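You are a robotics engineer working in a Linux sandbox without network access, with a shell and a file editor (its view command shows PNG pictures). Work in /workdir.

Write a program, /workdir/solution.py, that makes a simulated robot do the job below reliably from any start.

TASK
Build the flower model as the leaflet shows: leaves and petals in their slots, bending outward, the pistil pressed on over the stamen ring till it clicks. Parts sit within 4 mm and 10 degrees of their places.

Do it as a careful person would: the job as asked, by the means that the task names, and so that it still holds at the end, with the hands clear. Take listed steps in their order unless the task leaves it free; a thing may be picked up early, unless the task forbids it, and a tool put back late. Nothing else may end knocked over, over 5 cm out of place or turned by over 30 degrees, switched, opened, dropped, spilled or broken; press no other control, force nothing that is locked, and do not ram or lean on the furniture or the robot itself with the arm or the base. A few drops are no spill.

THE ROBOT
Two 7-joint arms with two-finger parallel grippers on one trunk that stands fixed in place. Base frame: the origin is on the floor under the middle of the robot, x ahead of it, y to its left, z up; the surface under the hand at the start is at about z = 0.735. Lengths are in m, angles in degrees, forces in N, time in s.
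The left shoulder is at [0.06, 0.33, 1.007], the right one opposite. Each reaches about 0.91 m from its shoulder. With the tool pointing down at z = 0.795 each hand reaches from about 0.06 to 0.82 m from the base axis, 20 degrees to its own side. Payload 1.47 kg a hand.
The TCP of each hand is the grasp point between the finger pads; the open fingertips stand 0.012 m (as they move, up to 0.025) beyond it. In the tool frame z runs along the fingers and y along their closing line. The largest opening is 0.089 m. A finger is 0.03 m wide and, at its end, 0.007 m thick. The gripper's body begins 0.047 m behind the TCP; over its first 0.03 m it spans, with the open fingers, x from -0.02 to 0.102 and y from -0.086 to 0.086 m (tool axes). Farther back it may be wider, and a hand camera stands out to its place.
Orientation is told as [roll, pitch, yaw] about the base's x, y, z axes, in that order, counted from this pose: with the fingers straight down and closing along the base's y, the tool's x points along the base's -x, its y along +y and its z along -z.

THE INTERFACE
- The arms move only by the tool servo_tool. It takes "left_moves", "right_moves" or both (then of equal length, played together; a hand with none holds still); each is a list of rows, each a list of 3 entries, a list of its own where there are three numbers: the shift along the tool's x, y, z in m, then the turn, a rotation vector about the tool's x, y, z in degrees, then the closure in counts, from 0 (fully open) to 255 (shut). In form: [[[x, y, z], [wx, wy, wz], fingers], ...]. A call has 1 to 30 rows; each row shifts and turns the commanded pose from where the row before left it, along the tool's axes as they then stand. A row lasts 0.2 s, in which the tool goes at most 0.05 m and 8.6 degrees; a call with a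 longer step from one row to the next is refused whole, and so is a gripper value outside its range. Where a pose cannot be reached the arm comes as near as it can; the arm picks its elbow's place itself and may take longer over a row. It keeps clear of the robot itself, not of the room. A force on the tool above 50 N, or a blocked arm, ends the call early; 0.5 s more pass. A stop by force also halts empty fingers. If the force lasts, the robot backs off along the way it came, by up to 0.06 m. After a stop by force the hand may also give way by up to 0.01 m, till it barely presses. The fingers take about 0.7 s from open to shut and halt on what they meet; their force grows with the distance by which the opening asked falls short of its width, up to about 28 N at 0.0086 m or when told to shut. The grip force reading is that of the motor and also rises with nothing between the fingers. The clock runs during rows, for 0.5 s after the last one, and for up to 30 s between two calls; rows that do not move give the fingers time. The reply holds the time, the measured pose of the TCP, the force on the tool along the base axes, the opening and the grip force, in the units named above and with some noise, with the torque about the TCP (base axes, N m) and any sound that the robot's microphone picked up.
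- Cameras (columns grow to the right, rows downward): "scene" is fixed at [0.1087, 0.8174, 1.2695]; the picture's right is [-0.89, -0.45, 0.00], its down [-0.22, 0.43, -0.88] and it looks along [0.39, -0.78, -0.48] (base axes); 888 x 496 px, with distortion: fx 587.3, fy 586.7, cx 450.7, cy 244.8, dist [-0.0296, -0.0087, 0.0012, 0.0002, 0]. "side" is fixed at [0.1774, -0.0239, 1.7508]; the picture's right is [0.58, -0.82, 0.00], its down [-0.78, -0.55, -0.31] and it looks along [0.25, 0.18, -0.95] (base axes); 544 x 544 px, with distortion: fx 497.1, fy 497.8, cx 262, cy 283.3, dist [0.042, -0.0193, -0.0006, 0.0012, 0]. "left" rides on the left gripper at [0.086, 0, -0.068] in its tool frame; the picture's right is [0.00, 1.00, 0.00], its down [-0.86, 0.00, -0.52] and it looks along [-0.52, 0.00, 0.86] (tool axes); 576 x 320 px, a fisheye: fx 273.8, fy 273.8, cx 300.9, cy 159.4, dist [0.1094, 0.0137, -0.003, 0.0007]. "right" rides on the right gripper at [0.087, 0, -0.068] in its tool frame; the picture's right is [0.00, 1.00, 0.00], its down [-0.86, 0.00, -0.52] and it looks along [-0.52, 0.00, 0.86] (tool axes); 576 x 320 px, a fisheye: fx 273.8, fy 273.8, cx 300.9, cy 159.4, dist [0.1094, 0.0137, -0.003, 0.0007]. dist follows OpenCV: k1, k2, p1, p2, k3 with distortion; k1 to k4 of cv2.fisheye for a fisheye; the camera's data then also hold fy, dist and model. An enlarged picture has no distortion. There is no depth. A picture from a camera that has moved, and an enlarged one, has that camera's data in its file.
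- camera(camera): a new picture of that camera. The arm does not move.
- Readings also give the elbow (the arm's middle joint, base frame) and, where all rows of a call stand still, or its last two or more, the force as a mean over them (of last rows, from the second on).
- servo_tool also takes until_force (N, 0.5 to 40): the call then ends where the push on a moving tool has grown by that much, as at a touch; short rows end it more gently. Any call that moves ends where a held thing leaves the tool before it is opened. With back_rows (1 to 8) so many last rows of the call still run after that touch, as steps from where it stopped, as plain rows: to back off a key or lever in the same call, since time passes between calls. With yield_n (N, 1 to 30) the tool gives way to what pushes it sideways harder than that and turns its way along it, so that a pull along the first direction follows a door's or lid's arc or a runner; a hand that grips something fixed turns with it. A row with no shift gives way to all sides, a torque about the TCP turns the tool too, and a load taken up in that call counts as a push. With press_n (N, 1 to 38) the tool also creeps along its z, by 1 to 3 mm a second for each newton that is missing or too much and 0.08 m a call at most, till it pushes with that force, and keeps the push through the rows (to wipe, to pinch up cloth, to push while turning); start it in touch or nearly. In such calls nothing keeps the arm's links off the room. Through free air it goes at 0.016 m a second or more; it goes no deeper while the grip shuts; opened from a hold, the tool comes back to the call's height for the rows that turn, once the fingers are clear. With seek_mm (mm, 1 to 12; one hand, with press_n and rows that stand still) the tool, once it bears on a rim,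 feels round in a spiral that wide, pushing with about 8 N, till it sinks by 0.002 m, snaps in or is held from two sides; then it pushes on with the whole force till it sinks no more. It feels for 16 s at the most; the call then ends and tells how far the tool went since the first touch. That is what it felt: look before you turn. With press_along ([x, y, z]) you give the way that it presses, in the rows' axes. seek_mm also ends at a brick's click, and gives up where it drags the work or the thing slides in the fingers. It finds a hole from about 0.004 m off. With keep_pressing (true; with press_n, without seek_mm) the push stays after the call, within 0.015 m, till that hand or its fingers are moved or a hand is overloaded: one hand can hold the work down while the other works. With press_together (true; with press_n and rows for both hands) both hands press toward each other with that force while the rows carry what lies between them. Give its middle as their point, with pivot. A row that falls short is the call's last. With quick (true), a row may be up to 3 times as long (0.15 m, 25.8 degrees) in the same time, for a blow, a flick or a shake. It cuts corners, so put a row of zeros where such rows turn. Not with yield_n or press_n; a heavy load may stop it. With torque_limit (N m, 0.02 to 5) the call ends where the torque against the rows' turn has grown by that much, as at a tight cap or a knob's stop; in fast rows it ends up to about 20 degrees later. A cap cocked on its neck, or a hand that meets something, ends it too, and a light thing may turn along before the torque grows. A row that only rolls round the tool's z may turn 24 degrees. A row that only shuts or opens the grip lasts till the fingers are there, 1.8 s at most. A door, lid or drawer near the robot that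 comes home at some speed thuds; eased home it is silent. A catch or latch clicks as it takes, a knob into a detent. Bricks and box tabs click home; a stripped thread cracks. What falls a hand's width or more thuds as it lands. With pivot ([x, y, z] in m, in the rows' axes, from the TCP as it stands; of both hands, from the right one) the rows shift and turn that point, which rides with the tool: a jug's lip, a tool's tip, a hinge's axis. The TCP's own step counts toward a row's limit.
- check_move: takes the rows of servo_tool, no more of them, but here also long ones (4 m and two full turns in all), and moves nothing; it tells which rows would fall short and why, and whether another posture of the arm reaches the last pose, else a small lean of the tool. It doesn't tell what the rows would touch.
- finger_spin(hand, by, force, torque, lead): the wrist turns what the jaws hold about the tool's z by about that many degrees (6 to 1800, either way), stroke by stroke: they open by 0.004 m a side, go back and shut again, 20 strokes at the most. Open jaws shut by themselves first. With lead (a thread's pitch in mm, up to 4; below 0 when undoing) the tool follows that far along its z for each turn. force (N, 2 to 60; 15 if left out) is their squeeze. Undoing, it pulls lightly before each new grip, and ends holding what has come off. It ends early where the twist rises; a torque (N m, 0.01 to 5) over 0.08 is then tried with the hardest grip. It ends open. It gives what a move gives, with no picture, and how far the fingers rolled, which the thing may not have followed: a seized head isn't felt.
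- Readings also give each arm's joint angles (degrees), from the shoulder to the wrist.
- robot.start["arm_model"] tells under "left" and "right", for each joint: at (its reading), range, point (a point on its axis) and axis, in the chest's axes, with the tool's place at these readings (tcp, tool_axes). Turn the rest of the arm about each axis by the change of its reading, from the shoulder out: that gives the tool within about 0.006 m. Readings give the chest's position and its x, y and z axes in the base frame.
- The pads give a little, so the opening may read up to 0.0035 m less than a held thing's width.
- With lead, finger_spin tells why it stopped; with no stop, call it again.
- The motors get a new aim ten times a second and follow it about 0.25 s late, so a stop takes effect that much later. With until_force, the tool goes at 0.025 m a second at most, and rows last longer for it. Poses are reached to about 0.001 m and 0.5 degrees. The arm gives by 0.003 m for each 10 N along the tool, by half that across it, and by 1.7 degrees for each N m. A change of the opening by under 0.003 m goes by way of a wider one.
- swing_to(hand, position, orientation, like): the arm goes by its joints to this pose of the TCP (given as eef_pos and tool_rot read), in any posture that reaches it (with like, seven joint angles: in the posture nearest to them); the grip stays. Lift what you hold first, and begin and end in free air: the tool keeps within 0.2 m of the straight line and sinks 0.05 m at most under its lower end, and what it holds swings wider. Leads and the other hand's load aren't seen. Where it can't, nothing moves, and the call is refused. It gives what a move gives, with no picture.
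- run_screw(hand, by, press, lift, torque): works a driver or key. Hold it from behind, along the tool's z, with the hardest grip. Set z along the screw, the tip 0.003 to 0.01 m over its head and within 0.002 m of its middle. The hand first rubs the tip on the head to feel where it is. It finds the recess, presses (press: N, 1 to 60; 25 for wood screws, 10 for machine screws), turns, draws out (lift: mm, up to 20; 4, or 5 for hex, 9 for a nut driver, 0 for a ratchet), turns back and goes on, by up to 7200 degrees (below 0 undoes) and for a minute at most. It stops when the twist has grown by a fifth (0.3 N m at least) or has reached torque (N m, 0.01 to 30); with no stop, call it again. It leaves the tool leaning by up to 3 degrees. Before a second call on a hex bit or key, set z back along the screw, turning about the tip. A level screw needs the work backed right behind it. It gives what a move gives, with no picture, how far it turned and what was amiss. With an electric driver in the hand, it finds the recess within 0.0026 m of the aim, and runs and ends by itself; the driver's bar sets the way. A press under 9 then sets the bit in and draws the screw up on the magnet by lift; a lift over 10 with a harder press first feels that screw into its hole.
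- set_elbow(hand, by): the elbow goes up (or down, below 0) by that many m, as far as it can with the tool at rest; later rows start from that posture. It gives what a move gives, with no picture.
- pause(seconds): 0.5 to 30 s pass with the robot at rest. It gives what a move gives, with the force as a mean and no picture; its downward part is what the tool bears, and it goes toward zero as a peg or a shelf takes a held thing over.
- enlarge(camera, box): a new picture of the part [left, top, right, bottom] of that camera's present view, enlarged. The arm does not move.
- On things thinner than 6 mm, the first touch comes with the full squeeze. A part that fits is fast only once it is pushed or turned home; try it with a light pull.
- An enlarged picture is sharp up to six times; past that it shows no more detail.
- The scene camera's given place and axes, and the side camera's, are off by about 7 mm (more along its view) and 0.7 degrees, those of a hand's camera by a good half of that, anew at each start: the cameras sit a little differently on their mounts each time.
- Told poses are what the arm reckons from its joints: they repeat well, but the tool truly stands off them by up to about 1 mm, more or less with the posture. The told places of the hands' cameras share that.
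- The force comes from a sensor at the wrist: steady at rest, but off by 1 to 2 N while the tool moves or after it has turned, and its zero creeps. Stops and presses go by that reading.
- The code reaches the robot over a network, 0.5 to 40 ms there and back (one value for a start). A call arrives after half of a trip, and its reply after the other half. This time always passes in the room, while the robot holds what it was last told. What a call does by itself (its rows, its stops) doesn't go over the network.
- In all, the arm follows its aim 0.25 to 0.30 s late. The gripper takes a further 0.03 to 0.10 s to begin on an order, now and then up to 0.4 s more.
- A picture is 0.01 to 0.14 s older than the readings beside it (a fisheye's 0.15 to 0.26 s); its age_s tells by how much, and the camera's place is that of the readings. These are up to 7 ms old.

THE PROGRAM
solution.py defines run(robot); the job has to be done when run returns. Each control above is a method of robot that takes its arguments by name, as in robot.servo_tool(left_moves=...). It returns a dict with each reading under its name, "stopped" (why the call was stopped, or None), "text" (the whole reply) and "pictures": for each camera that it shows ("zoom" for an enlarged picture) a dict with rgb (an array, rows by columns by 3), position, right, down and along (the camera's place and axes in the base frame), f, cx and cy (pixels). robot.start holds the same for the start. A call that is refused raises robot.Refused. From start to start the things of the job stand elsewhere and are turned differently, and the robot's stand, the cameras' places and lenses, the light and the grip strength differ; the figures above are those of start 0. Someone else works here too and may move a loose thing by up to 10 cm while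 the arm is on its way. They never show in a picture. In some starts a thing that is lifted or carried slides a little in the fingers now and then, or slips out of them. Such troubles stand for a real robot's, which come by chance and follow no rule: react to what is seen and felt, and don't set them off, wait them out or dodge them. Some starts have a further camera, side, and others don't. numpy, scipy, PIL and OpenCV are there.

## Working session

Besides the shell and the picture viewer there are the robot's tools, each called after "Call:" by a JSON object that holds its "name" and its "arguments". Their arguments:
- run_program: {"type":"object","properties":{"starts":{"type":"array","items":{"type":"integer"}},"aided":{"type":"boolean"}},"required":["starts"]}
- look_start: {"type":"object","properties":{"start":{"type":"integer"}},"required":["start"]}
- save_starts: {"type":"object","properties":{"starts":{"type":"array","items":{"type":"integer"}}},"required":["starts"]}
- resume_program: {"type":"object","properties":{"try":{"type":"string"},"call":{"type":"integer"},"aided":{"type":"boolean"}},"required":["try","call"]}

Start 0 reads:
clock: 0.0
left_eef_pos: [0.4412, 0.3008, 1.015]
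left_tool_rot: [0.1, 0.0, 0.1]
left_contact_force: [0.0, 0.0, 0.0]
left_torque: [0.0, 0.0, 0.0]
left_gripper_width: 0.0888
left_gripper_force: 0.0
left_joint angles: [51.8, -24.9, -40.2, 127.0, -16.5, 73.3, -160.8]
left_elbow: [0.0319, 0.4191, 1.29]
right_eef_pos: [0.4576, -0.0692, 1.0314]
right_tool_rot: [0.0, 0.0, 0.0]
right_contact_force: [0.0, 0.0, 0.0]
right_torque: [0.0, 0.0, 0.0]
right_gripper_width: 0.0888
right_gripper_force: 0.1
right_joint angles: [29.3, -0.7, 3.9, 107.1, 0.1, 73.6, -146.8]
right_elbow: [0.1009, -0.3029, 1.301]
chest position: [-0.0, 0.0001, 1.007]
chest axes: [[1.0, 0.0004, 0.0], [-0.0004, 1.0, 0.0], [0.0, 0.0, 1.0]]
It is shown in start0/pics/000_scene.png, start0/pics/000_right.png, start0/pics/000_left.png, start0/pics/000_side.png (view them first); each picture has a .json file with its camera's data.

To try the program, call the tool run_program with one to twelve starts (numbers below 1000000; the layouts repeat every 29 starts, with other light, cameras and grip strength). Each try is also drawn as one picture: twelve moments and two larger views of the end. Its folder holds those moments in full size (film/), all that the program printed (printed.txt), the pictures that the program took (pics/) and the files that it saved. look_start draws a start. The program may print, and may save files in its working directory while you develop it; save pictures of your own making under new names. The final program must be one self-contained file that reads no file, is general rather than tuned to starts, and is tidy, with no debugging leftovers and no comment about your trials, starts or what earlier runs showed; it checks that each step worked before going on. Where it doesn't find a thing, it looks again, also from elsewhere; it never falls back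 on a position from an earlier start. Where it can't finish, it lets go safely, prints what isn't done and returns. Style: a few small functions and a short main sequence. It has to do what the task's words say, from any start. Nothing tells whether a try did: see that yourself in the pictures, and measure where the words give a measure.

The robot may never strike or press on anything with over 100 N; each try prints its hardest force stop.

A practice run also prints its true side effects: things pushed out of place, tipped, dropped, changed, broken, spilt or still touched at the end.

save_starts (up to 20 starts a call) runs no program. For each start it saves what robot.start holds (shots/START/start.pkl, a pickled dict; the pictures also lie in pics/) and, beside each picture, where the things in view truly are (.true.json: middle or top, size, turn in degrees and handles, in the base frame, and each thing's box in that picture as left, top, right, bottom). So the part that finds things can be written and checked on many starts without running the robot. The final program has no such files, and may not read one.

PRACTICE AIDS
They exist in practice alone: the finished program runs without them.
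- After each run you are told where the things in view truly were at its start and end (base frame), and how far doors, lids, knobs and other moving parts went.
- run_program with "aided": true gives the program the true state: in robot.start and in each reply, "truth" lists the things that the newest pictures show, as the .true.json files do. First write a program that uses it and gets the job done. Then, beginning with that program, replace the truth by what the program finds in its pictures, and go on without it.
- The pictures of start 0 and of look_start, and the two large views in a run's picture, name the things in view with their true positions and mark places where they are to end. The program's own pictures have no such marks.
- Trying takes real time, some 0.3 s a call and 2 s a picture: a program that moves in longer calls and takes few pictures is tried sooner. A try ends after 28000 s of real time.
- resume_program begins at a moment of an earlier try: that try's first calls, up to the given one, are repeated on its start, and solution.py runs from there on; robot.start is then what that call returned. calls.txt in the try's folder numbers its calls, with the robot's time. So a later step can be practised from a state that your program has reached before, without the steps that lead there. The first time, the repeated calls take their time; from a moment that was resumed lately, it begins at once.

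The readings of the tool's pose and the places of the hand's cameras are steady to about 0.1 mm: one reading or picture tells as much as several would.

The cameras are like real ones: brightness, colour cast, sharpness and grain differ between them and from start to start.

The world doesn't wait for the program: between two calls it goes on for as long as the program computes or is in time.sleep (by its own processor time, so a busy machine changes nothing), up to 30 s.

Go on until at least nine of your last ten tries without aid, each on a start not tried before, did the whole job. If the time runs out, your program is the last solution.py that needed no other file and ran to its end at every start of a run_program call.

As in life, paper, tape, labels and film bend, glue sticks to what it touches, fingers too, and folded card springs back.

```bash
cd /workdir; ls -laR . | head -50; nproc; free -g; python3 -c "import cv2, numpy, scipy; print(cv2.__version__, numpy.__version__, scipy.__version__)"
```

```text
.:
total 16
drwxr-xr-x  4 agent agent 4096 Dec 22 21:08 .
drwxr-xr-x 22 root  root  4096 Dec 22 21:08 ..
drwxr-xr-x  2 agent agent 4096 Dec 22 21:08 pics
drwxr-xr-x  3 agent agent 4096 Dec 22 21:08 start0

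./pics:
total 8
drwxr-xr-x 2 agent agent 4096 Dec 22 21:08 .
drwxr-xr-x 4 agent agent 4096 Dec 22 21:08 ..

./start0:
total 12
drwxr-xr-x 3 agent agent 4096 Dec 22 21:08 .
drwxr-xr-x 4 agent agent 4096 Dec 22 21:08 ..
drwxr-xr-x 2 agent agent 4096 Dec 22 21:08 pics

./start0/pics:
total 1592
drwxr-xr-x 2 agent agent   4096 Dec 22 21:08 .
drwxr-xr-x 3 agent agent   4096 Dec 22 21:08 ..
-rw-r--r-- 1 agent agent    270 Jan  1  1970 000_left.json
-rw-r--r-- 1 agent agent 261559 Jan  1  1970 000_left.png
-rw-r--r-- 1 agent agent    269 Jan  1  1970 000_right.json
-rw-r--r-- 1 agent agent 262223 Jan  1  1970 000_right.png
-rw-r--r-- 1 agent agent    278 Jan  1  1970 000_scene.json
-rw-r--r-- 1 agent agent 652133 Jan  1  1970 000_scene.png
-rw-r--r-- 1 agent agent    276 Jan  1  1970 000_side.json
-rw-r--r-- 1 agent agent 418306 Jan  1  1970 000_side.png
2
               total        used        free      shared  buff/cache   available
Mem:               3           0           3           0           0           3
Swap:              0           0           0
4.12.0 2.3.5 1.16.1
```

View /workdir/start0/pics/000_scene.png

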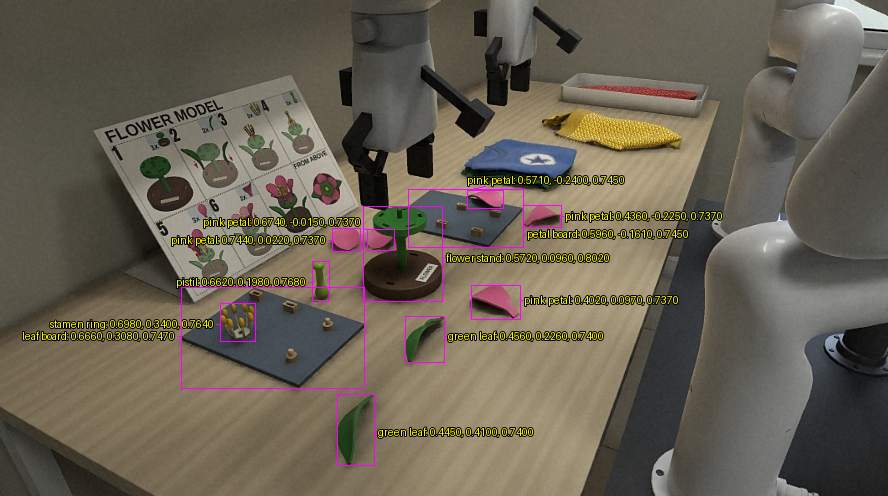

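View /workdir/start0/pics/000_right.png

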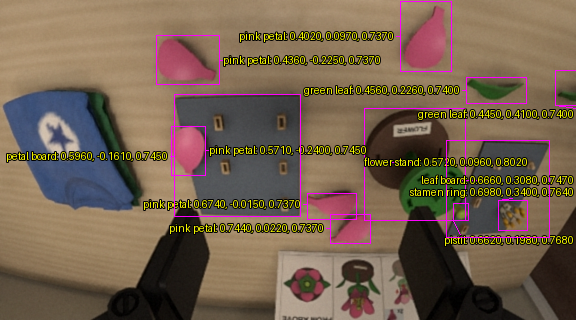

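View /workdir/start0/pics/000_left.png

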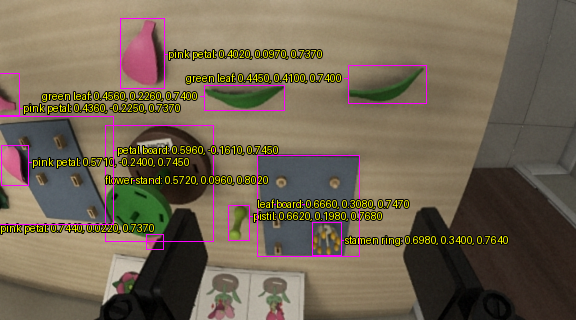

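View /workdir/start0/pics/000_side.png

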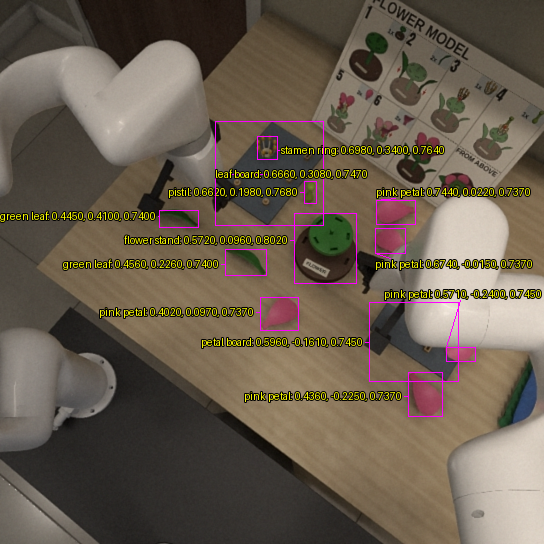

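Call:
{"name": "save_starts", "arguments": {"starts": [0,1,2,3,4,5,6,7,8,9,10,11,12,13,14,15,16,17,18,19]}}

```text
shots/0: start.pkl, pics/000_scene.true.json, pics/000_right.true.json, pics/000_left.true.json, pics/000_side.true.json
shots/1: start.pkl, pics/000_scene.true.json, pics/000_right.true.json, pics/000_left.true.json, pics/000_side.true.json
shots/2: start.pkl, pics/000_scene.true.json, pics/000_right.true.json, pics/000_left.true.json, pics/000_side.true.json
shots/3: start.pkl, pics/000_scene.true.json, pics/000_right.true.json, pics/000_left.true.json, pics/000_side.true.json
shots/4: start.pkl, pics/000_scene.true.json, pics/000_right.true.json, pics/000_left.true.json, pics/000_side.true.json
shots/5: start.pkl, pics/000_scene.true.json, pics/000_right.true.json, pics/000_left.true.json, pics/000_side.true.json
shots/6: start.pkl, pics/000_scene.true.json, pics/000_right.true.json, pics/000_left.true.json, pics/000_side.true.json
shots/7: start.pkl, pics/000_scene.true.json, pics/000_right.true.json, pics/000_left.true.json, pics/000_side.true.json
shots/8: start.pkl, pics/000_scene.true.json, pics/000_right.true.json, pics/000_left.true.json, pics/000_side.true.json
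shots/9: start.pkl, pics/000_scene.true.json, pics/000_right.true.json, pics/000_left.true.json, pics/000_side.true.json
shots/10: start.pkl, pics/000_scene.true.json, pics/000_right.true.json, pics/000_left.true.json, pics/000_side.true.json
shots/11: start.pkl, pics/000_scene.true.json, pics/000_right.true.json, pics/000_left.true.json, pics/000_side.true.json
shots/12: start.pkl, pics/000_scene.true.json, pics/000_right.true.json, pics/000_left.true.json, pics/000_side.true.json
shots/13: start.pkl, pics/000_scene.true.json, pics/000_right.true.json, pics/000_left.true.json, pics/000_side.true.json
shots/14: start.pkl, pics/000_scene.true.json, pics/000_right.true.json, pics/000_left.true.json, pics/000_side.true.json
shots/15: start.pkl, pics/000_scene.true.json, pics/000_right.true.json, pics/000_left.true.json, pics/000_side.true.json
shots/16: start.pkl, pics/000_scene.true.json, pics/000_right.true.json, pics/000_left.true.json, pics/000_side.true.json
shots/17: start.pkl, pics/000_scene.true.json, pics/000_right.true.json, pics/000_left.true.json, pics/000_side.true.json
shots/18: start.pkl, pics/000_scene.true.json, pics/000_right.true.json, pics/000_left.true.json, pics/000_side.true.json
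shots/19: start.pkl, pics/000_scene.true.json, pics/000_right.true.json, pics/000_left.true.json, pics/000_side.true.json
```

```bash
cd /workdir; cat start0/pics/*.json; ls shots/0 shots/0/pics; cat shots/0/pics/*scene.true.json
```

```text
{"position": [0.355, 0.3013, 1.0834], "right": [-0.0009, 1.0, -0.0001], "down": [0.8558, 0.0008, 0.5172], "along": [0.5172, 0.0004, -0.8558], "f": 273.8, "cx": 300.9, "cy": 159.4, "fy": 273.8, "dist": [0.1094, 0.0137, -0.003, 0.0007], "model": "fisheye", "age_s": 0.212}{"position": [0.3705, -0.0687, 1.0997], "right": [0.0003, 1.0, -0.0004], "down": [0.8558, 0.0, 0.5174], "along": [0.5174, -0.0005, -0.8558], "f": 273.8, "cx": 300.9, "cy": 159.4, "fy": 273.8, "dist": [0.1094, 0.0137, -0.003, 0.0007], "model": "fisheye", "age_s": 0.184}{"position": [0.1087, 0.8174, 1.2695], "right": [-0.8937, -0.4486, 0.0], "down": [-0.2166, 0.4314, -0.8758], "along": [0.3929, -0.7827, -0.4827], "f": 587.3, "cx": 450.7, "cy": 244.8, "fy": 586.7, "dist": [-0.0296, -0.0087, 0.0012, 0.0002, 0], "model": "radial", "age_s": 0.112}{"position": [0.1774, -0.0239, 1.7508], "right": [0.5752, -0.818, 0.0], "down": [-0.7789, -0.5477, -0.3055], "along": [0.2499, 0.1757, -0.9522], "f": 497.1, "cx": 262.0, "cy": 283.3, "fy": 497.8, "dist": [0.042, -0.0193, -0.0006, 0.0012, 0], "model": "radial", "age_s": 0.112}shots/0:
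pics
start.pkl

shots/0/pics:
000_left.json
000_left.png
000_left.true.json
000_right.json
000_right.png
000_right.true.json
000_scene.json
000_scene.png
000_scene.true.json
000_side.json
000_side.png
000_side.true.json
{"time_s": 0.0, "things": [{"name": "flower stand", "centre": [0.572, 0.096, 0.802], "size": [0.132, 0.132, 0.134], "yaw": -83.0, "tilt": 0, "foot_top_z": [0.735, 0.869], "box": [363, 206, 442, 301]}, {"name": "green leaf", "centre": [0.456, 0.226, 0.74], "size": [0.044, 0.037, 0.095], "yaw": 153.0, "tilt": 76, "foot_top_z": [0.701, 0.78], "box": [405, 316, 444, 362]}, {"name": "green leaf", "centre": [0.445, 0.41, 0.74], "size": [0.044, 0.037, 0.095], "yaw": 172.0, "tilt": 76, "foot_top_z": [0.701, 0.78], "box": [337, 394, 374, 465]}, {"name": "stamen ring", "centre": [0.698, 0.34, 0.764], "size": [0.047, 0.047, 0.043], "yaw": 150.0, "tilt": 0, "foot_top_z": [0.743, 0.786], "box": [220, 303, 255, 341]}, {"name": "pink petal", "centre": [0.436, -0.225, 0.737], "size": [0.038, 0.051, 0.08], "yaw": -120.0, "tilt": 66, "foot_top_z": [0.704, 0.771], "box": [523, 205, 561, 227]}, {"name": "pink petal", "centre": [0.674, -0.015, 0.737], "size": [0.038, 0.051, 0.08], "yaw": 87.0, "tilt": 66, "foot_top_z": [0.704, 0.771], "box": [367, 229, 394, 250]}, {"name": "pink petal", "centre": [0.402, 0.097, 0.737], "size": [0.038, 0.051, 0.08], "yaw": -19.0, "tilt": 66, "foot_top_z": [0.704, 0.771], "box": [471, 285, 520, 319]}, {"name": "pink petal", "centre": [0.571, -0.24, 0.745], "size": [0.038, 0.051, 0.08], "yaw": 163.0, "tilt": 66, "foot_top_z": [0.712, 0.779], "box": [467, 190, 503, 208]}, {"name": "pink petal", "centre": [0.744, 0.022, 0.737], "size": [0.038, 0.051, 0.08], "yaw": 136.0, "tilt": 66, "foot_top_z": [0.704, 0.771], "box": [332, 228, 360, 251]}, {"name":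 "pistil", "centre": [0.662, 0.198, 0.768], "size": [0.022, 0.022, 0.066], "yaw": 10.0, "tilt": 0, "foot_top_z": [0.735, 0.801], "box": [312, 261, 329, 300]}, {"name": "petal board", "centre": [0.596, -0.161, 0.745], "size": [0.18, 0.22, 0.02], "yaw": -90.0, "tilt": 0, "foot_top_z": [0.735, 0.755], "box": [408, 189, 523, 247]}, {"name": "leaf board", "centre": [0.666, 0.308, 0.747], "size": [0.15, 0.22, 0.025], "yaw": -91.0, "tilt": 0, "foot_top_z": [0.735, 0.76], "box": [181, 287, 364, 388]}]}
```

Call:
{"name": "save_starts", "arguments": {"starts": [20,21,22,23,24,25,26,27,28]}}

```text
shots/20: start.pkl, pics/000_scene.true.json, pics/000_right.true.json, pics/000_left.true.json, pics/000_side.true.json
shots/21: start.pkl, pics/000_scene.true.json, pics/000_right.true.json, pics/000_left.true.json, pics/000_side.true.json
shots/22: start.pkl, pics/000_scene.true.json, pics/000_right.true.json, pics/000_left.true.json, pics/000_side.true.json
shots/23: start.pkl, pics/000_scene.true.json, pics/000_right.true.json, pics/000_left.true.json, pics/000_side.true.json
shots/24: start.pkl, pics/000_scene.true.json, pics/000_right.true.json, pics/000_left.true.json, pics/000_side.true.json
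shots/25: start.pkl, pics/000_scene.true.json, pics/000_right.true.json, pics/000_left.true.json, pics/000_side.true.json
shots/26: start.pkl, pics/000_scene.true.json, pics/000_right.true.json, pics/000_left.true.json, pics/000_side.true.json
shots/27: start.pkl, pics/000_scene.true.json, pics/000_right.true.json, pics/000_left.true.json, pics/000_side.true.json
shots/28: start.pkl, pics/000_scene.true.json, pics/000_right.true.json, pics/000_left.true.json, pics/000_side.true.json
```

```bash
cd /workdir; cat > tools_list.py <<'E'
import json,glob,pickle,sys
for s in range(29):
    try: d=pickle.load(open(f'shots/{s}/start.pkl','rb'))
    except: continue
    best=[]
    for f in glob.glob(f'shots/{s}/pics/*.true.json'):
        for t in json.load(open(f))['things']:
            if not any(b['name']==t['name'] and b['centre']==t['centre'] for b in best): best.append(t)
    print('==',s,list(d['pictures']),d['left_eef_pos'],d['right_eef_pos'],d['chest position'])
    for t in best: print('   ',t['name'],t['centre'],t['size'],t['yaw'],t['tilt'],t['foot_top_z'], {k:v for k,v in t.items() if k not in('name','centre','size','yaw','tilt','foot_top_z','box')} or '')
E
python3 tools_list.py | head -130; python3 -c "
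import pickle
d=pickle.load(open('shots/0/start.pkl','rb'))
for k,v in d.items():
    if k!='pictures': print(k,v)
print({k:(v if k!='rgb' else v.shape) for k,v in d['pictures']['left'].items()})
"
```

```text
== 0 ['scene', 'right', 'left', 'side'] [0.4412, 0.3008, 1.015] [0.4576, -0.0692, 1.0314] [-0.0, 0.0001, 1.007]
    flower stand [0.572, 0.096, 0.802] [0.132, 0.132, 0.134] -83.0 0 [0.735, 0.869] 
    green leaf [0.456, 0.226, 0.74] [0.044, 0.037, 0.095] 153.0 76 [0.701, 0.78] 
    green leaf [0.445, 0.41, 0.74] [0.044, 0.037, 0.095] 172.0 76 [0.701, 0.78] 
    stamen ring [0.698, 0.34, 0.764] [0.047, 0.047, 0.043] 150.0 0 [0.743, 0.786] 
    pink petal [0.436, -0.225, 0.737] [0.038, 0.051, 0.08] -120.0 66 [0.704, 0.771] 
    pink petal [0.674, -0.015, 0.737] [0.038, 0.051, 0.08] 87.0 66 [0.704, 0.771] 
    pink petal [0.402, 0.097, 0.737] [0.038, 0.051, 0.08] -19.0 66 [0.704, 0.771] 
    pink petal [0.571, -0.24, 0.745] [0.038, 0.051, 0.08] 163.0 66 [0.712, 0.779] 
    pink petal [0.744, 0.022, 0.737] [0.038, 0.051, 0.08] 136.0 66 [0.704, 0.771] 
    pistil [0.662, 0.198, 0.768] [0.022, 0.022, 0.066] 10.0 0 [0.735, 0.801] 
    petal board [0.596, -0.161, 0.745] [0.18, 0.22, 0.02] -90.0 0 [0.735, 0.755] 
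    leaf board [0.666, 0.308, 0.747] [0.15, 0.22, 0.025] -91.0 0 [0.735, 0.76] 
== 1 ['scene', 'right', 'left', 'side'] [0.5121, 0.0858, 1.0945] [0.3832, -0.3208, 1.0568] [0.0, 0.0001, 1.0069]
    flower stand [0.47, -0.086, 0.802] [0.132, 0.132, 0.134] 112.0 0 [0.735, 0.869] 
    green leaf [0.697, 0.156, 0.744] [0.044, 0.037, 0.095] 138.0 82 [0.709, 0.779] 
    green leaf [0.469, 0.079, 0.744] [0.044, 0.037, 0.095] -83.0 82 [0.71, 0.779] 
    stamen ring [0.633, 0.242, 0.764] [0.047, 0.047, 0.043] 82.0 0 [0.743, 0.786] 
    pink petal [0.815, -0.313, 0.737] [0.038, 0.051, 0.08] -43.0 66 [0.704, 0.771] 
    pink petal [0.677, -0.163, 0.737] [0.038, 0.051, 0.08] 76.0 66 [0.704, 0.771] 
    pink petal [0.467, -0.331, 0.741] [0.038, 0.051, 0.08] 76.0 61 [0.705, 0.777] 
    pink petal [0.608, -0.243, 0.741] [0.038, 0.051, 0.08] 142.0 72 [0.71, 0.773] 
    pink petal [0.655, 0.019, 0.737] [0.038, 0.051, 0.08] -166.0 66 [0.704, 0.771] 
    pistil [0.591, -0.165, 0.768] [0.022, 0.022, 0.066] -137.0 0 [0.735, 0.801] 
    petal board [0.578, -0.321, 0.745] [0.18, 0.22, 0.02] -86.0 0 [0.735, 0.755] 
    leaf board [0.595, 0.18, 0.747] [0.15, 0.22, 0.025] -90.0 0 [0.735, 0.76] 
== 2 ['scene', 'right', 'left', 'side'] [0.3996, 0.5423, 1.0862] [0.4291, -0.3181, 1.0657] [-0.0, 0.0001, 1.007]
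    flower stand [0.64, -0.074, 0.802] [0.132, 0.132, 0.134] 10.0 0 [0.735, 0.869] 
    green leaf [0.753, -0.02, 0.74] [0.044, 0.037, 0.095] 148.0 76 [0.701, 0.78] 
    green leaf [0.635, 0.122, 0.742] [0.044, 0.037, 0.095] -77.0 72 [0.704, 0.78] 
    stamen ring [0.622, 0.187, 0.764] [0.047, 0.047, 0.043] -108.0 0 [0.743, 0.786] 
    pink petal [0.493, -0.119, 0.737] [0.038, 0.051, 0.08] 105.0 66 [0.704, 0.771] 
    pink petal [0.682, -0.38, 0.745] [0.038, 0.051, 0.08] 58.0 66 [0.712, 0.779] 
    pink petal [0.575, -0.314, 0.745] [0.038, 0.051, 0.08] -108.0 66 [0.712, 0.779] 
    pink petal [0.788, -0.112, 0.737] [0.038, 0.051, 0.08] 65.0 66 [0.704, 0.771] 
    pink petal [0.552, -0.213, 0.738] [0.038, 0.051, 0.08] 6.0 68 [0.7, 0.777] 
    pistil [0.754, 0.094, 0.768] [0.022, 0.022, 0.066] 65.0 0 [0.735, 0.801] 
    petal board [0.62, -0.317, 0.745] [0.18, 0.22, 0.02] -112.0 0 [0.735, 0.755] 
== 3 ['scene', 'right', 'left', 'side'] [0.4174, 0.2, 1.0689] [0.4263, -0.1803, 1.0164] [0.0001, 0.0, 1.0071]
    flower stand [0.621, -0.025, 0.802] [0.132, 0.132, 0.134] 154.0 0 [0.735, 0.869] 
    green leaf [0.821, -0.103, 0.74] [0.044, 0.037, 0.095] -46.0 76 [0.701, 0.78] 
    green leaf [0.49, 0.291, 0.74] [0.044, 0.037, 0.095] -35.0 76 [0.701, 0.78] 
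    stamen ring [0.565, 0.152, 0.756] [0.047, 0.047, 0.043] -121.0 0 [0.735, 0.778] 
    pink petal [0.539, -0.172, 0.737] [0.038, 0.051, 0.08] 117.0 66 [0.704, 0.771] 
    pink petal [0.776, -0.348, 0.745] [0.038, 0.051, 0.08] -118.0 66 [0.712, 0.779] 
    pink petal [0.818, 0.031, 0.737] [0.038, 0.051, 0.08] 152.0 66 [0.704, 0.771] 
    pink petal [0.62, -0.308, 0.745] [0.038, 0.051, 0.08] 18.0 66 [0.712, 0.779] 
    pink petal [0.681, -0.184, 0.737] [0.038, 0.051, 0.08] -19.0 66 [0.704, 0.771] 
    pistil [0.728, 0.244, 0.776] [0.022, 0.022, 0.066] 103.0 0 [0.743, 0.809] 
    petal board [0.686, -0.331, 0.745] [0.18, 0.22, 0.02] -99.0 0 [0.735, 0.755] 
    leaf board [0.695, 0.18, 0.747] [0.15, 0.22, 0.025] -90.0 0 [0.735, 0.76] 
== 4 ['scene', 'right', 'left', 'side'] [0.4473, 0.1188, 1.0487] [0.3403, -0.1943, 1.1099] [0.0001, -0.0001, 1.0068]
    flower stand [0.696, -0.061, 0.802] [0.132, 0.132, 0.134] 88.0 0 [0.735, 0.869] 
    green leaf [0.742, -0.212, 0.74] [0.044, 0.037, 0.095] 107.0 76 [0.701, 0.78] 
    green leaf [0.682, 0.087, 0.745] [0.044, 0.037, 0.095] 76.0 84 [0.714, 0.777] 
    stamen ring [0.491, 0.068, 0.756] [0.047, 0.047, 0.043] 132.0 0 [0.735, 0.778] 
    pink petal [0.836, -0.375, 0.737] [0.038, 0.051, 0.08] -83.0 66 [0.704, 0.771] 
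    pink petal [0.461, -0.102, 0.737] [0.038, 0.051, 0.08] -134.0 66 [0.704, 0.771] 
    pink petal [0.645, -0.237, 0.741] [0.038, 0.051, 0.08] -144.0 61 [0.705, 0.777] 
    pink petal [0.661, -0.466, 0.737] [0.038, 0.051, 0.08] -163.0 66 [0.704, 0.771] 
    pink petal [0.573, -0.174, 0.737] [0.038, 0.051, 0.08] 68.0 66 [0.704, 0.771] 
    pistil [0.536, -0.006, 0.768] [0.022, 0.022, 0.066] -59.0 0 [0.735, 0.801] 
    leaf board [0.634, 0.147, 0.747] [0.15, 0.22, 0.025] -73.0 0 [0.735, 0.76] 
== 5 ['scene', 'right', 'left', 'side'] [0.3554, 0.1626, 1.0886] [0.3639, -0.1452, 1.1074] [0.0001, -0.0, 1.0069]
    flower stand [0.681, 0.038, 0.802] [0.132, 0.132, 0.134] 174.0 0 [0.735, 0.869] 
    green leaf [0.55, -0.068, 0.74] [0.044, 0.037, 0.095] -44.0 76 [0.701, 0.78] 
    green leaf [0.716, 0.288, 0.741] [0.044, 0.037, 0.095] 1.0 72 [0.705, 0.778] 
    stamen ring [0.795, 0.187, 0.756] [0.047, 0.047, 0.043] -68.0 0 [0.735, 0.778] 
    pink petal [0.519, 0.138, 0.737] [0.038, 0.051, 0.08] 137.0 66 [0.704, 0.771] 
    pink petal [0.522, -0.274, 0.737] [0.038, 0.051, 0.08] 102.0 66 [0.704, 0.771] 
    pink petal [0.542, -0.153, 0.741] [0.038, 0.051, 0.08] 139.0 72 [0.711, 0.772] 
    pink petal [0.672, -0.299, 0.741] [0.038, 0.051, 0.08] -94.0 72 [0.711, 0.772] 
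    pink petal [0.795, -0.075, 0.737] [0.038, 0.051, 0.08] 163.0 66 [0.704, 0.771] 
    pistil [0.648, 0.37, 0.768] [0.022, 0.022, 0.066] 7.0 0 [0.735, 0.801] 
== 6 ['scene', 'right', 'left', 'side'] [0.3789, 0.2657, 1.0936] [0.4452, -0.1243, 1.0346] [0.0, -0.0, 1.007]
    flower stand [0.671, 0.027, 0.802] [0.132, 0.132, 0.134] -90.0 0 [0.735, 0.869] 
    green leaf [0.495, 0.083, 0.74] [0.044, 0.037, 0.095] -109.0 76 [0.701, 0.78] 
    green leaf [0.575, 0.241, 0.74] [0.044, 0.037, 0.095] 86.0 76 [0.701, 0.78] 
    stamen ring [0.678, 0.372, 0.764] [0.047, 0.047, 0.043] -52.0 0 [0.743, 0.786] 
    pink petal [0.38, 0.166, 0.737] [0.038, 0.051, 0.08] 62.0 66 [0.704, 0.771] 
    pink petal [0.506, -0.223, 0.741] [0.038, 0.051, 0.08] -133.0 72 [0.711, 0.772] 
    pink petal [0.62, 0.139, 0.737] [0.038, 0.051, 0.08] -51.0 66 [0.704, 0.771] 
    pink petal [0.661, -0.225, 0.741] [0.038, 0.051, 0.08] 121.0 61 [0.705, 0.777] 
    pink petal [0.547, -0.113, 0.745] [0.038, 0.051, 0.08] 23.0 66 [0.712, 0.779] 
    pistil [0.509, 0.015, 0.768] [0.022, 0.022, 0.066] -22.0 0 [0.735, 0.801] 
    petal board [0.595, -0.15, 0.745] [0.18, 0.22, 0.02] -90.0 0 [0.735, 0.755] 
    leaf board [0.604, 0.342, 0.747] [0.15, 0.22, 0.025] -99.0 0 [0.735, 0.76] 
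== 7 ['scene', 'right', 'left', 'side'] [0.4496, 0.2372, 1.065] [0.4356, -0.1571, 1.0409] [0.0, 0.0, 1.0072]
    flower stand [0.542, 0.096, 0.802] [0.132, 0.132, 0.134] -112.0 0 [0.735, 0.869] 
    green leaf [0.689, 0.194, 0.74] [0.044, 0.037, 0.095] 60.0 76 [0.701, 0.78] 
    green leaf [0.561, 0.484, 0.74] [0.044, 0.037, 0.095] 51.0 76 [0.701, 0.78] 
    stamen ring [0.569, 0.358, 0.764] [0.047, 0.047, 0.043] 104.0 0 [0.743, 0.786] 
    pink petal [0.506, -0.092, 0.746] [0.038, 0.051, 0.08] 104.0 79 [0.719, 0.773] 
    pink petal [0.514, -0.185, 0.746] [0.038, 0.051, 0.08] 124.0 68 [0.714, 0.779] 
    pink petal [0.502, -0.012, 0.737] [0.038, 0.051, 0.08] 56.0 66 [0.704, 0.771] 
    pink petal [0.613, -0.045, 0.737] [0.038, 0.051, 0.08] -19.0 66 [0.704, 0.771] 
    pink petal [0.692, -0.083, 0.739] [0.038, 0.051, 0.08] -99.0 70 [0.699, 0.779] 
    pistil [0.478, 0.217, 0.768] [0.022, 0.022, 0.066] -138.0 0 [0.735, 0.801] 
    petal board [0.588, -0.163, 0.745] [0.18, 0.22, 0.02] -91.0 0 [0.735, 0.755] 
    leaf board [0.59, 0.328, 0.747] [0.15, 0.22, 0.025] -90.0 0 [0.735, 0.76] 
    folded blue t-shirt [0.576, -0.467, 0.766] [0.215, 0.244, 0.021] -89.0 0 [0.754, 0.778] 
    folded green t-shirt [0.578, -0.463, 0.745] [0.215, 0.244, 0.021] -91.0 0 [0.733, 0.757] 
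== 8 ['scene', 'right', 'left', 'side'] [0.3484, 0.178, 1.1089] [0.4373, -0.1528, 1.0532] [-0.0001, -0.0002, 1.007]
    flower stand [0.444, 0.005, 0.802] [0.132, 0.132, 0.134] 90.0 0 [0.735, 0.869] 
    green leaf [0.463, -0.12, 0.74] [0.044, 0.037, 0.095] 119.0 76 [0.701, 0.78] 
    green leaf [0.701, 0.247, 0.74] [0.044, 0.037, 0.095] -108.0 73 [0.698, 0.781] 
    stamen ring [0.676, 0.054, 0.756] [0.047, 0.047, 0.043] -46.0 0 [0.735, 0.778] 
    pink petal [0.602, 0.04, 0.737] [0.038, 0.051, 0.08] -12.0 66 [0.704, 0.771] 
    pink petal [0.62, -0.174, 0.737] [0.038, 0.051, 0.08] -160.0 66 [0.704, 0.771] 
    pink petal [0.679, -0.097, 0.737] [0.038, 0.051, 0.08] -59.0 66 [0.704, 0.771] 
    pink petal [0.691, -0.393, 0.741] [0.038, 0.051, 0.08] -74.0 72 [0.711, 0.772] 
    pink petal [0.752, -0.171, 0.737] [0.038, 0.051, 0.08] -153.0 66 [0.704, 0.771] 
    pistil [0.755, -0.032, 0.768] [0.022, 0.022, 0.066] -85.0 0 [0.735, 0.801] 
    petal board [0.609, -0.322, 0.745] [0.18, 0.22, 0.02] -89.0 0 [0.735, 0.755] 
    leaf board [0.6, 0.185, 0.747] [0.15, 0.22, 0.025] -86.0 0 [0.735, 0.76] 
== 9 ['scene', 'right', 'left', 'side'] [0.4607, 0.2127, 1.057] [0.4349, -0.1591, 1.029] [0.0002, 0.0001, 1.007]
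    flower stand [0.667, 0.113, 0.802] [0.132, 0.132, 0.134] 64.0 0 [0.735, 0.869] 
    green leaf [0.529, 0.256, 0.74] [0.044, 0.037, 0.095] -53.0 76 [0.701, 0.78] 
    green leaf [0.696, 0.245, 0.74] [0.044, 0.037, 0.095] -176.0 76 [0.701, 0.78] 
    stamen ring [0.624, 0.382, 0.764] [0.047, 0.047, 0.043] -100.0 0 [0.743, 0.786] 
    pink petal [0.856, -0.019, 0.737] [0.038, 0.051, 0.08] 37.0 66 [0.704, 0.771] 
    pink petal [0.543, -0.161, 0.745] [0.038, 0.051, 0.08] 170.0 66 [0.712, 0.779] 
    pink petal [0.507, 0.097, 0.737] [0.038, 0.051, 0.08] -138.0 66 [0.704, 0.771] 
    pink petal [0.393, 0.005, 0.737] [0.038, 0.051, 0.08] 138.0 66 [0.704, 0.771] 
    pink petal [0.635, -0.184, 0.741] [0.038, 0.051, 0.08] 147.0 61 [0.705, 0.777] 
    pistil [0.602, 0.237, 0.768] [0.022, 0.022, 0.066] 10.0 0 [0.735, 0.801] 
    petal board [0.587, -0.098, 0.745] [0.18, 0.22, 0.02] -86.0 0 [0.735, 0.755] 
    leaf board [0.588, 0.407, 0.747] [0.15, 0.22, 0.025] -81.0 0 [0.735, 0.76] 
    folded blue t-shirt [0.576, -0.417, 0.766] [0.215, 0.244, 0.021] -89.0 0 [0.754, 0.778] 
    folded green t-shirt [0.578, -0.413, 0.745] [0.215, 0.244, 0.021] -91.0 0 [0.733, 0.757] 
stopped None
text clock: 0.0
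left_eef_pos: [0.4412, 0.3008, 1.015]
left_tool_rot: [0.1, 0.0, 0.1]
left_contact_force: [0.0, 0.0, 0.0]
left_torque: [0.0, 0.0, 0.0]
left_gripper_width: 0.0888
left_gripper_force: 0.0
left_joint angles: [51.8, -24.9, -40.2, 127.0, -16.5, 73.3, -160.8]
left_elbow: [0.0319, 0.4191, 1.29]
right_eef_pos: [0.4576, -0.0692, 1.0314]
right_tool_rot: [0.0, 0.0, 0.0]
right_contact_force: [0.0, 0.0, 0.0]
right_torque: [0.0, 0.0, 0.0]
right_gripper_width: 0.0888
right_gripper_force: 0.1
right_joint angles: [29.3, -0.7, 3.9, 107.1, 0.1, 73.6, -146.8]
right_elbow: [0.1009, -0.3029, 1.301]
chest position: [-0.0, 0.0001, 1.007]
chest axes: [[1.0, 0.0004, 0.0], [-0.0004, 1.0, 0.0], [0.0, 0.0, 1.0]]
clock 0.0
left_eef_pos [0.4412, 0.3008, 1.015]
left_tool_rot [0.1, 0.0, 0.1]
left_contact_force [0.0, 0.0, 0.0]
left_torque [0.0, 0.0, 0.0]
left_gripper_width 0.0888
left_gripper_force 0.0
left_joint angles [51.8, -24.9, -40.2, 127.0, -16.5, 73.3, -160.8]
left_elbow [0.0319, 0.4191, 1.29]
right_eef_pos [0.4576, -0.0692, 1.0314]
right_tool_rot [0.0, 0.0, 0.0]
right_contact_force [0.0, 0.0, 0.0]
right_torque [0.0, 0.0, 0.0]
right_gripper_width 0.0888
right_gripper_force 0.1
right_joint angles [29.3, -0.7, 3.9, 107.1, 0.1, 73.6, -146.8]
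right_elbow [0.1009, -0.3029, 1.301]
chest position [-0.0, 0.0001, 1.007]
chest axes [[1.0, 0.0004, 0.0], [-0.0004, 1.0, 0.0], [0.0, 0.0, 1.0]]
arm_model {'left': {'at': [51.77, -24.94, -40.18, 126.98, -16.55, 73.31, -160.75], 'range': [[-175.0, 175.0], [-116.0, 118.0], [-175.0, 175.0], [-3.0, 181.0], [-175.0, 175.0], [-95.0, 178.0], [-175.0, 175.0]], 'point': [[0.06, 0.33, 0.0], [0.06, 0.33, 0.0], [-0.0165, 0.427, 0.2657], [0.0327, 0.4194, 0.2826], [0.3698, 0.3253, 0.2551], [0.3698, 0.3253, 0.2551], [0.4416, 0.3004, 0.158]], 'axis': [[0.0, 0.0, -1.0], [0.7855, 0.6188, 0.0], [0.2609, -0.3312, -0.9068], [0.2381, 0.9324, -0.2721], [-0.9043, 0.315, 0.2881], [0.3291, 0.9443, 0.0007], [0.0006, -0.0009, 1.0]], 'slides': [False, False, False, False, False, False, False], 'tcp': [0.4415, 0.3005, 0.0082], 'tool_axes': [[-1.0, -0.0006, 0.0006], [-0.0006, 1.0, 0.0009], [-0.0006, 0.0009, -1.0]]}, 'right': {'at': [29.28, -0.69, 3.93, 107.07, 0.07, 73.65, -146.77], 'range': [[-175.0, 175.0], [-116.0, 118.0], [-175.0, 175.0], [-3.0, 181.0], [-175.0, 175.0], [-95.0, 178.0], [-175.0, 175.0]], 'point': [[0.06, -0.33, 0.0], [0.06, -0.33, 0.0], [0.0569, -0.3317, 0.293], [0.1008, -0.303, 0.2936], [0.3941, -0.1111, 0.2714], [0.3941, -0.1111, 0.2714], [0.4576, -0.0695, 0.1744]], 'axis': [[0.0, 0.0, 1.0], [-0.489, 0.8723, 0.0], [-0.0106, -0.0059, 0.9999], [-0.5476, 0.8367, -0.0008], [0.8029, 0.5252, -0.2819], [-0.5473, 0.8369, 0.0004], [-0.0005, 0.0001, -1.0]], 'slides': [False, False, False, False, False, False, False], 'tcp': [0.4575, -0.0695, 0.0246], 'tool_axes': [[-1.0, 0.0007, 0.0005], [0.0007, 1.0, 0.0001], [-0.0005, 0.0001, -1.0]]}}
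{'position': array([0.355 , 0.3013, 1.0834]), 'right': array([-9.e-04,  1.e+00, -1.e-04]), 'down': array([8.558e-01, 8.000e-04, 5.172e-01]), 'along': array([ 5.172e-01,  4.000e-04, -8.558e-01]), 'f': 273.8, 'cx': 300.9, 'cy': 159.4, 'fy': 273.8, 'dist': array([ 0.1094,  0.0137, -0.003 ,  0.0007]), 'model': 'fisheye', 'age_s': 0.212, 'rgb': (320, 576, 3)}Traceback (most recent call last):
  File "/workdir/tools_list.py", line 10, in <module>
    for t in best: print('   ',t['name'],t['centre'],t['size'],t['yaw'],t['tilt'],t['foot_top_z'], {k:v for k,v in t.items() if k not in('name','centre','size','yaw','tilt','foot_top_z','box')} or '')
                   ~~~~~^^^^^^^^^^^^^^^^^^^^^^^^^^^^^^^^^^^^^^^^^^^^^^^^^^^^^^^^^^^^^^^^^^^^^^^^^^^^^^^^^^^^^^^^^^^^^^^^^^^^^^^^^^^^^^^^^^^^^^^^^^^^^^^^^^^^^^^^^^^^^^^^^^^^^^^^^^^^^^^^^^^^^^^^^^^^^^^^
BrokenPipeError: [Errno 32] Broken pipe
```

```bash
cd /workdir; cat > tools_list2.py <<'E'
import json,glob,pickle,sys
import numpy as np
from collections import defaultdict
A=defaultdict(list)
for s in range(29):
    best=[]
    for f in glob.glob(f'shots/{s}/pics/*.true.json'):
        for t in json.load(open(f))['things']:
            if not any(b['name']==t['name'] and b['centre']==t['centre'] for b in best): best.append(t)
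    for t in best: A[t['name']].append(t['centre']+[t['yaw'],t['tilt']]+t['size']+[s])
    from collections import Counter
    print(s,dict(Counter(t['name'] for t in best if t['name'] in('green leaf','pink petal','pistil','stamen ring','flower stand'))).values(), [(t['centre'][:2],t['yaw']) for t in best if t['name']=='flower stand'])
np.set_printoptions(precision=3,suppress=True,linewidth=200)
for k,v in A.items():
    v=np.array(v); print(k,len(v),'\n ',v.min(0),'\n ',v.max(0), sorted(Counter(v[:,4].astype(int).tolist()).items()))
E
python3 tools_list2.py
python3 -c "
from PIL import Image
ims=[Image.open(f'shots/{s}/pics/000_scene.png') for s in range(9)]
W=Image.new('RGB',(666*3,372*3))
for i,m in enumerate(ims): W.paste(m.resize((666,372)),(666*(i%3),372*(i//3)))
W.save('/tmp/a.png')
"
```

```text
0 dict_values([1, 2, 1, 5, 1]) [([0.572, 0.096], -83.0)]
1 dict_values([1, 2, 1, 5, 1]) [([0.47, -0.086], 112.0)]
2 dict_values([1, 2, 1, 5, 1]) [([0.64, -0.074], 10.0)]
3 dict_values([1, 2, 1, 5, 1]) [([0.621, -0.025], 154.0)]
4 dict_values([1, 2, 1, 5, 1]) [([0.696, -0.061], 88.0)]
5 dict_values([1, 2, 1, 5, 1]) [([0.681, 0.038], 174.0)]
6 dict_values([1, 2, 1, 5, 1]) [([0.671, 0.027], -90.0)]
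7 dict_values([1, 2, 1, 5, 1]) [([0.542, 0.096], -112.0)]
8 dict_values([1, 2, 1, 5, 1]) [([0.444, 0.005], 90.0)]
9 dict_values([1, 2, 1, 5, 1]) [([0.667, 0.113], 64.0)]
10 dict_values([1, 2, 1, 5, 1]) [([0.627, -0.066], -25.0)]
11 dict_values([1, 2, 1, 5, 1]) [([0.626, -0.079], -91.0)]
12 dict_values([1, 2, 1, 5, 1]) [([0.656, -0.03], -82.0)]
13 dict_values([1, 2, 1, 5, 1]) [([0.568, -0.085], 83.0)]
14 dict_values([1, 2, 1, 5, 1]) [([0.665, 0.049], 72.0)]
15 dict_values([1, 2, 1, 5, 1]) [([0.684, 0.013], -96.0)]
16 dict_values([1, 2, 1, 5, 1]) [([0.479, 0.029], -74.0)]
17 dict_values([1, 2, 1, 5, 1]) [([0.602, 0.013], -87.0)]
18 dict_values([1, 2, 1, 5, 1]) [([0.517, -0.104], -25.0)]
19 dict_values([1, 2, 1, 5, 1]) [([0.578, -0.141], -72.0)]
20 dict_values([1, 2, 1, 5, 1]) [([0.625, 0.029], -92.0)]
21 dict_values([1, 2, 1, 5, 1]) [([0.611, -0.002], -84.0)]
22 dict_values([1, 2, 1, 5, 1]) [([0.744, -0.109], -17.0)]
23 dict_values([1, 2, 1, 5, 1]) [([0.457, -0.061], 116.0)]
24 dict_values([1, 2, 1, 5, 1]) [([0.695, 0.055], 173.0)]
25 dict_values([1, 2, 1, 5, 1]) [([0.49, -0.058], 177.0)]
26 dict_values([1, 2, 1, 5, 1]) [([0.581, -0.022], -90.0)]
27 dict_values([1, 2, 1, 5, 1]) [([0.583, -0.004], 143.0)]
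28 dict_values([1, 2, 1, 5, 1]) [([0.595, -0.06], -90.0)]
flower stand 29 
  [   0.444   -0.141    0.802 -112.       0.       0.132    0.132    0.134    0.   ] 
  [  0.744   0.113   0.802 177.      0.      0.132   0.132   0.134  28.   ] [(0, 29)]
green leaf 58 
  [   0.357   -0.212    0.737 -176.      62.       0.044    0.037    0.095    0.   ] 
  [  0.821   0.484   0.749 178.     85.      0.044   0.037   0.095  28.   ] [(62, 2), (63, 1), (64, 1), (67, 3), (68, 1), (72, 4), (73, 1), (74, 1), (76, 35), (79, 1), (80, 1), (81, 1), (82, 2), (83, 1), (84, 2), (85, 1)]
stamen ring 29 
  [   0.439   -0.1      0.754 -138.       0.       0.047    0.047    0.043    0.   ] 
  [  0.857   0.382   0.764 170.     77.      0.047   0.047   0.043  28.   ] [(0, 27), (77, 2)]
pink petal 145 
  [   0.366   -0.484    0.737 -179.      50.       0.038    0.051    0.08     0.   ] 
  [  0.856   0.192   0.749 179.     79.      0.038   0.051   0.08   28.   ] [(50, 1), (61, 11), (62, 1), (63, 1), (64, 1), (66, 103), (67, 3), (68, 3), (70, 2), (72, 16), (76, 1), (78, 1), (79, 1)]
pistil 29 
  [   0.447   -0.212    0.745 -161.       0.       0.022    0.022    0.066    0.   ] 
  [  0.769   0.403   0.776 178.     92.      0.022   0.022   0.066  28.   ] [(0, 25), (92, 4)]
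petal board 24 
  [   0.567   -0.366    0.745 -112.       0.       0.18     0.22     0.02     0.   ] 
  [  0.686  -0.098   0.745 -84.      0.      0.18    0.22    0.02   28.   ] [(0, 24)]
leaf board 26 
  [   0.576    0.132    0.747 -104.       0.       0.15     0.22     0.025    0.   ] 
  [  0.695   0.407   0.747 -73.      0.      0.15    0.22    0.025  28.   ] [(0, 26)]
folded blue t-shirt 9 
  [  0.575  -0.667   0.766 -89.      0.      0.215   0.244   0.021   7.   ] 
  [  0.625  -0.417   0.766 -89.      0.      0.215   0.244   0.021  26.   ] [(0, 9)]
folded green t-shirt 7 
  [  0.578  -0.663   0.745 -91.      0.      0.215   0.244   0.021   7.   ] 
  [  0.628  -0.413   0.745 -91.      0.      0.215   0.244   0.021  26.   ] [(0, 7)]
```

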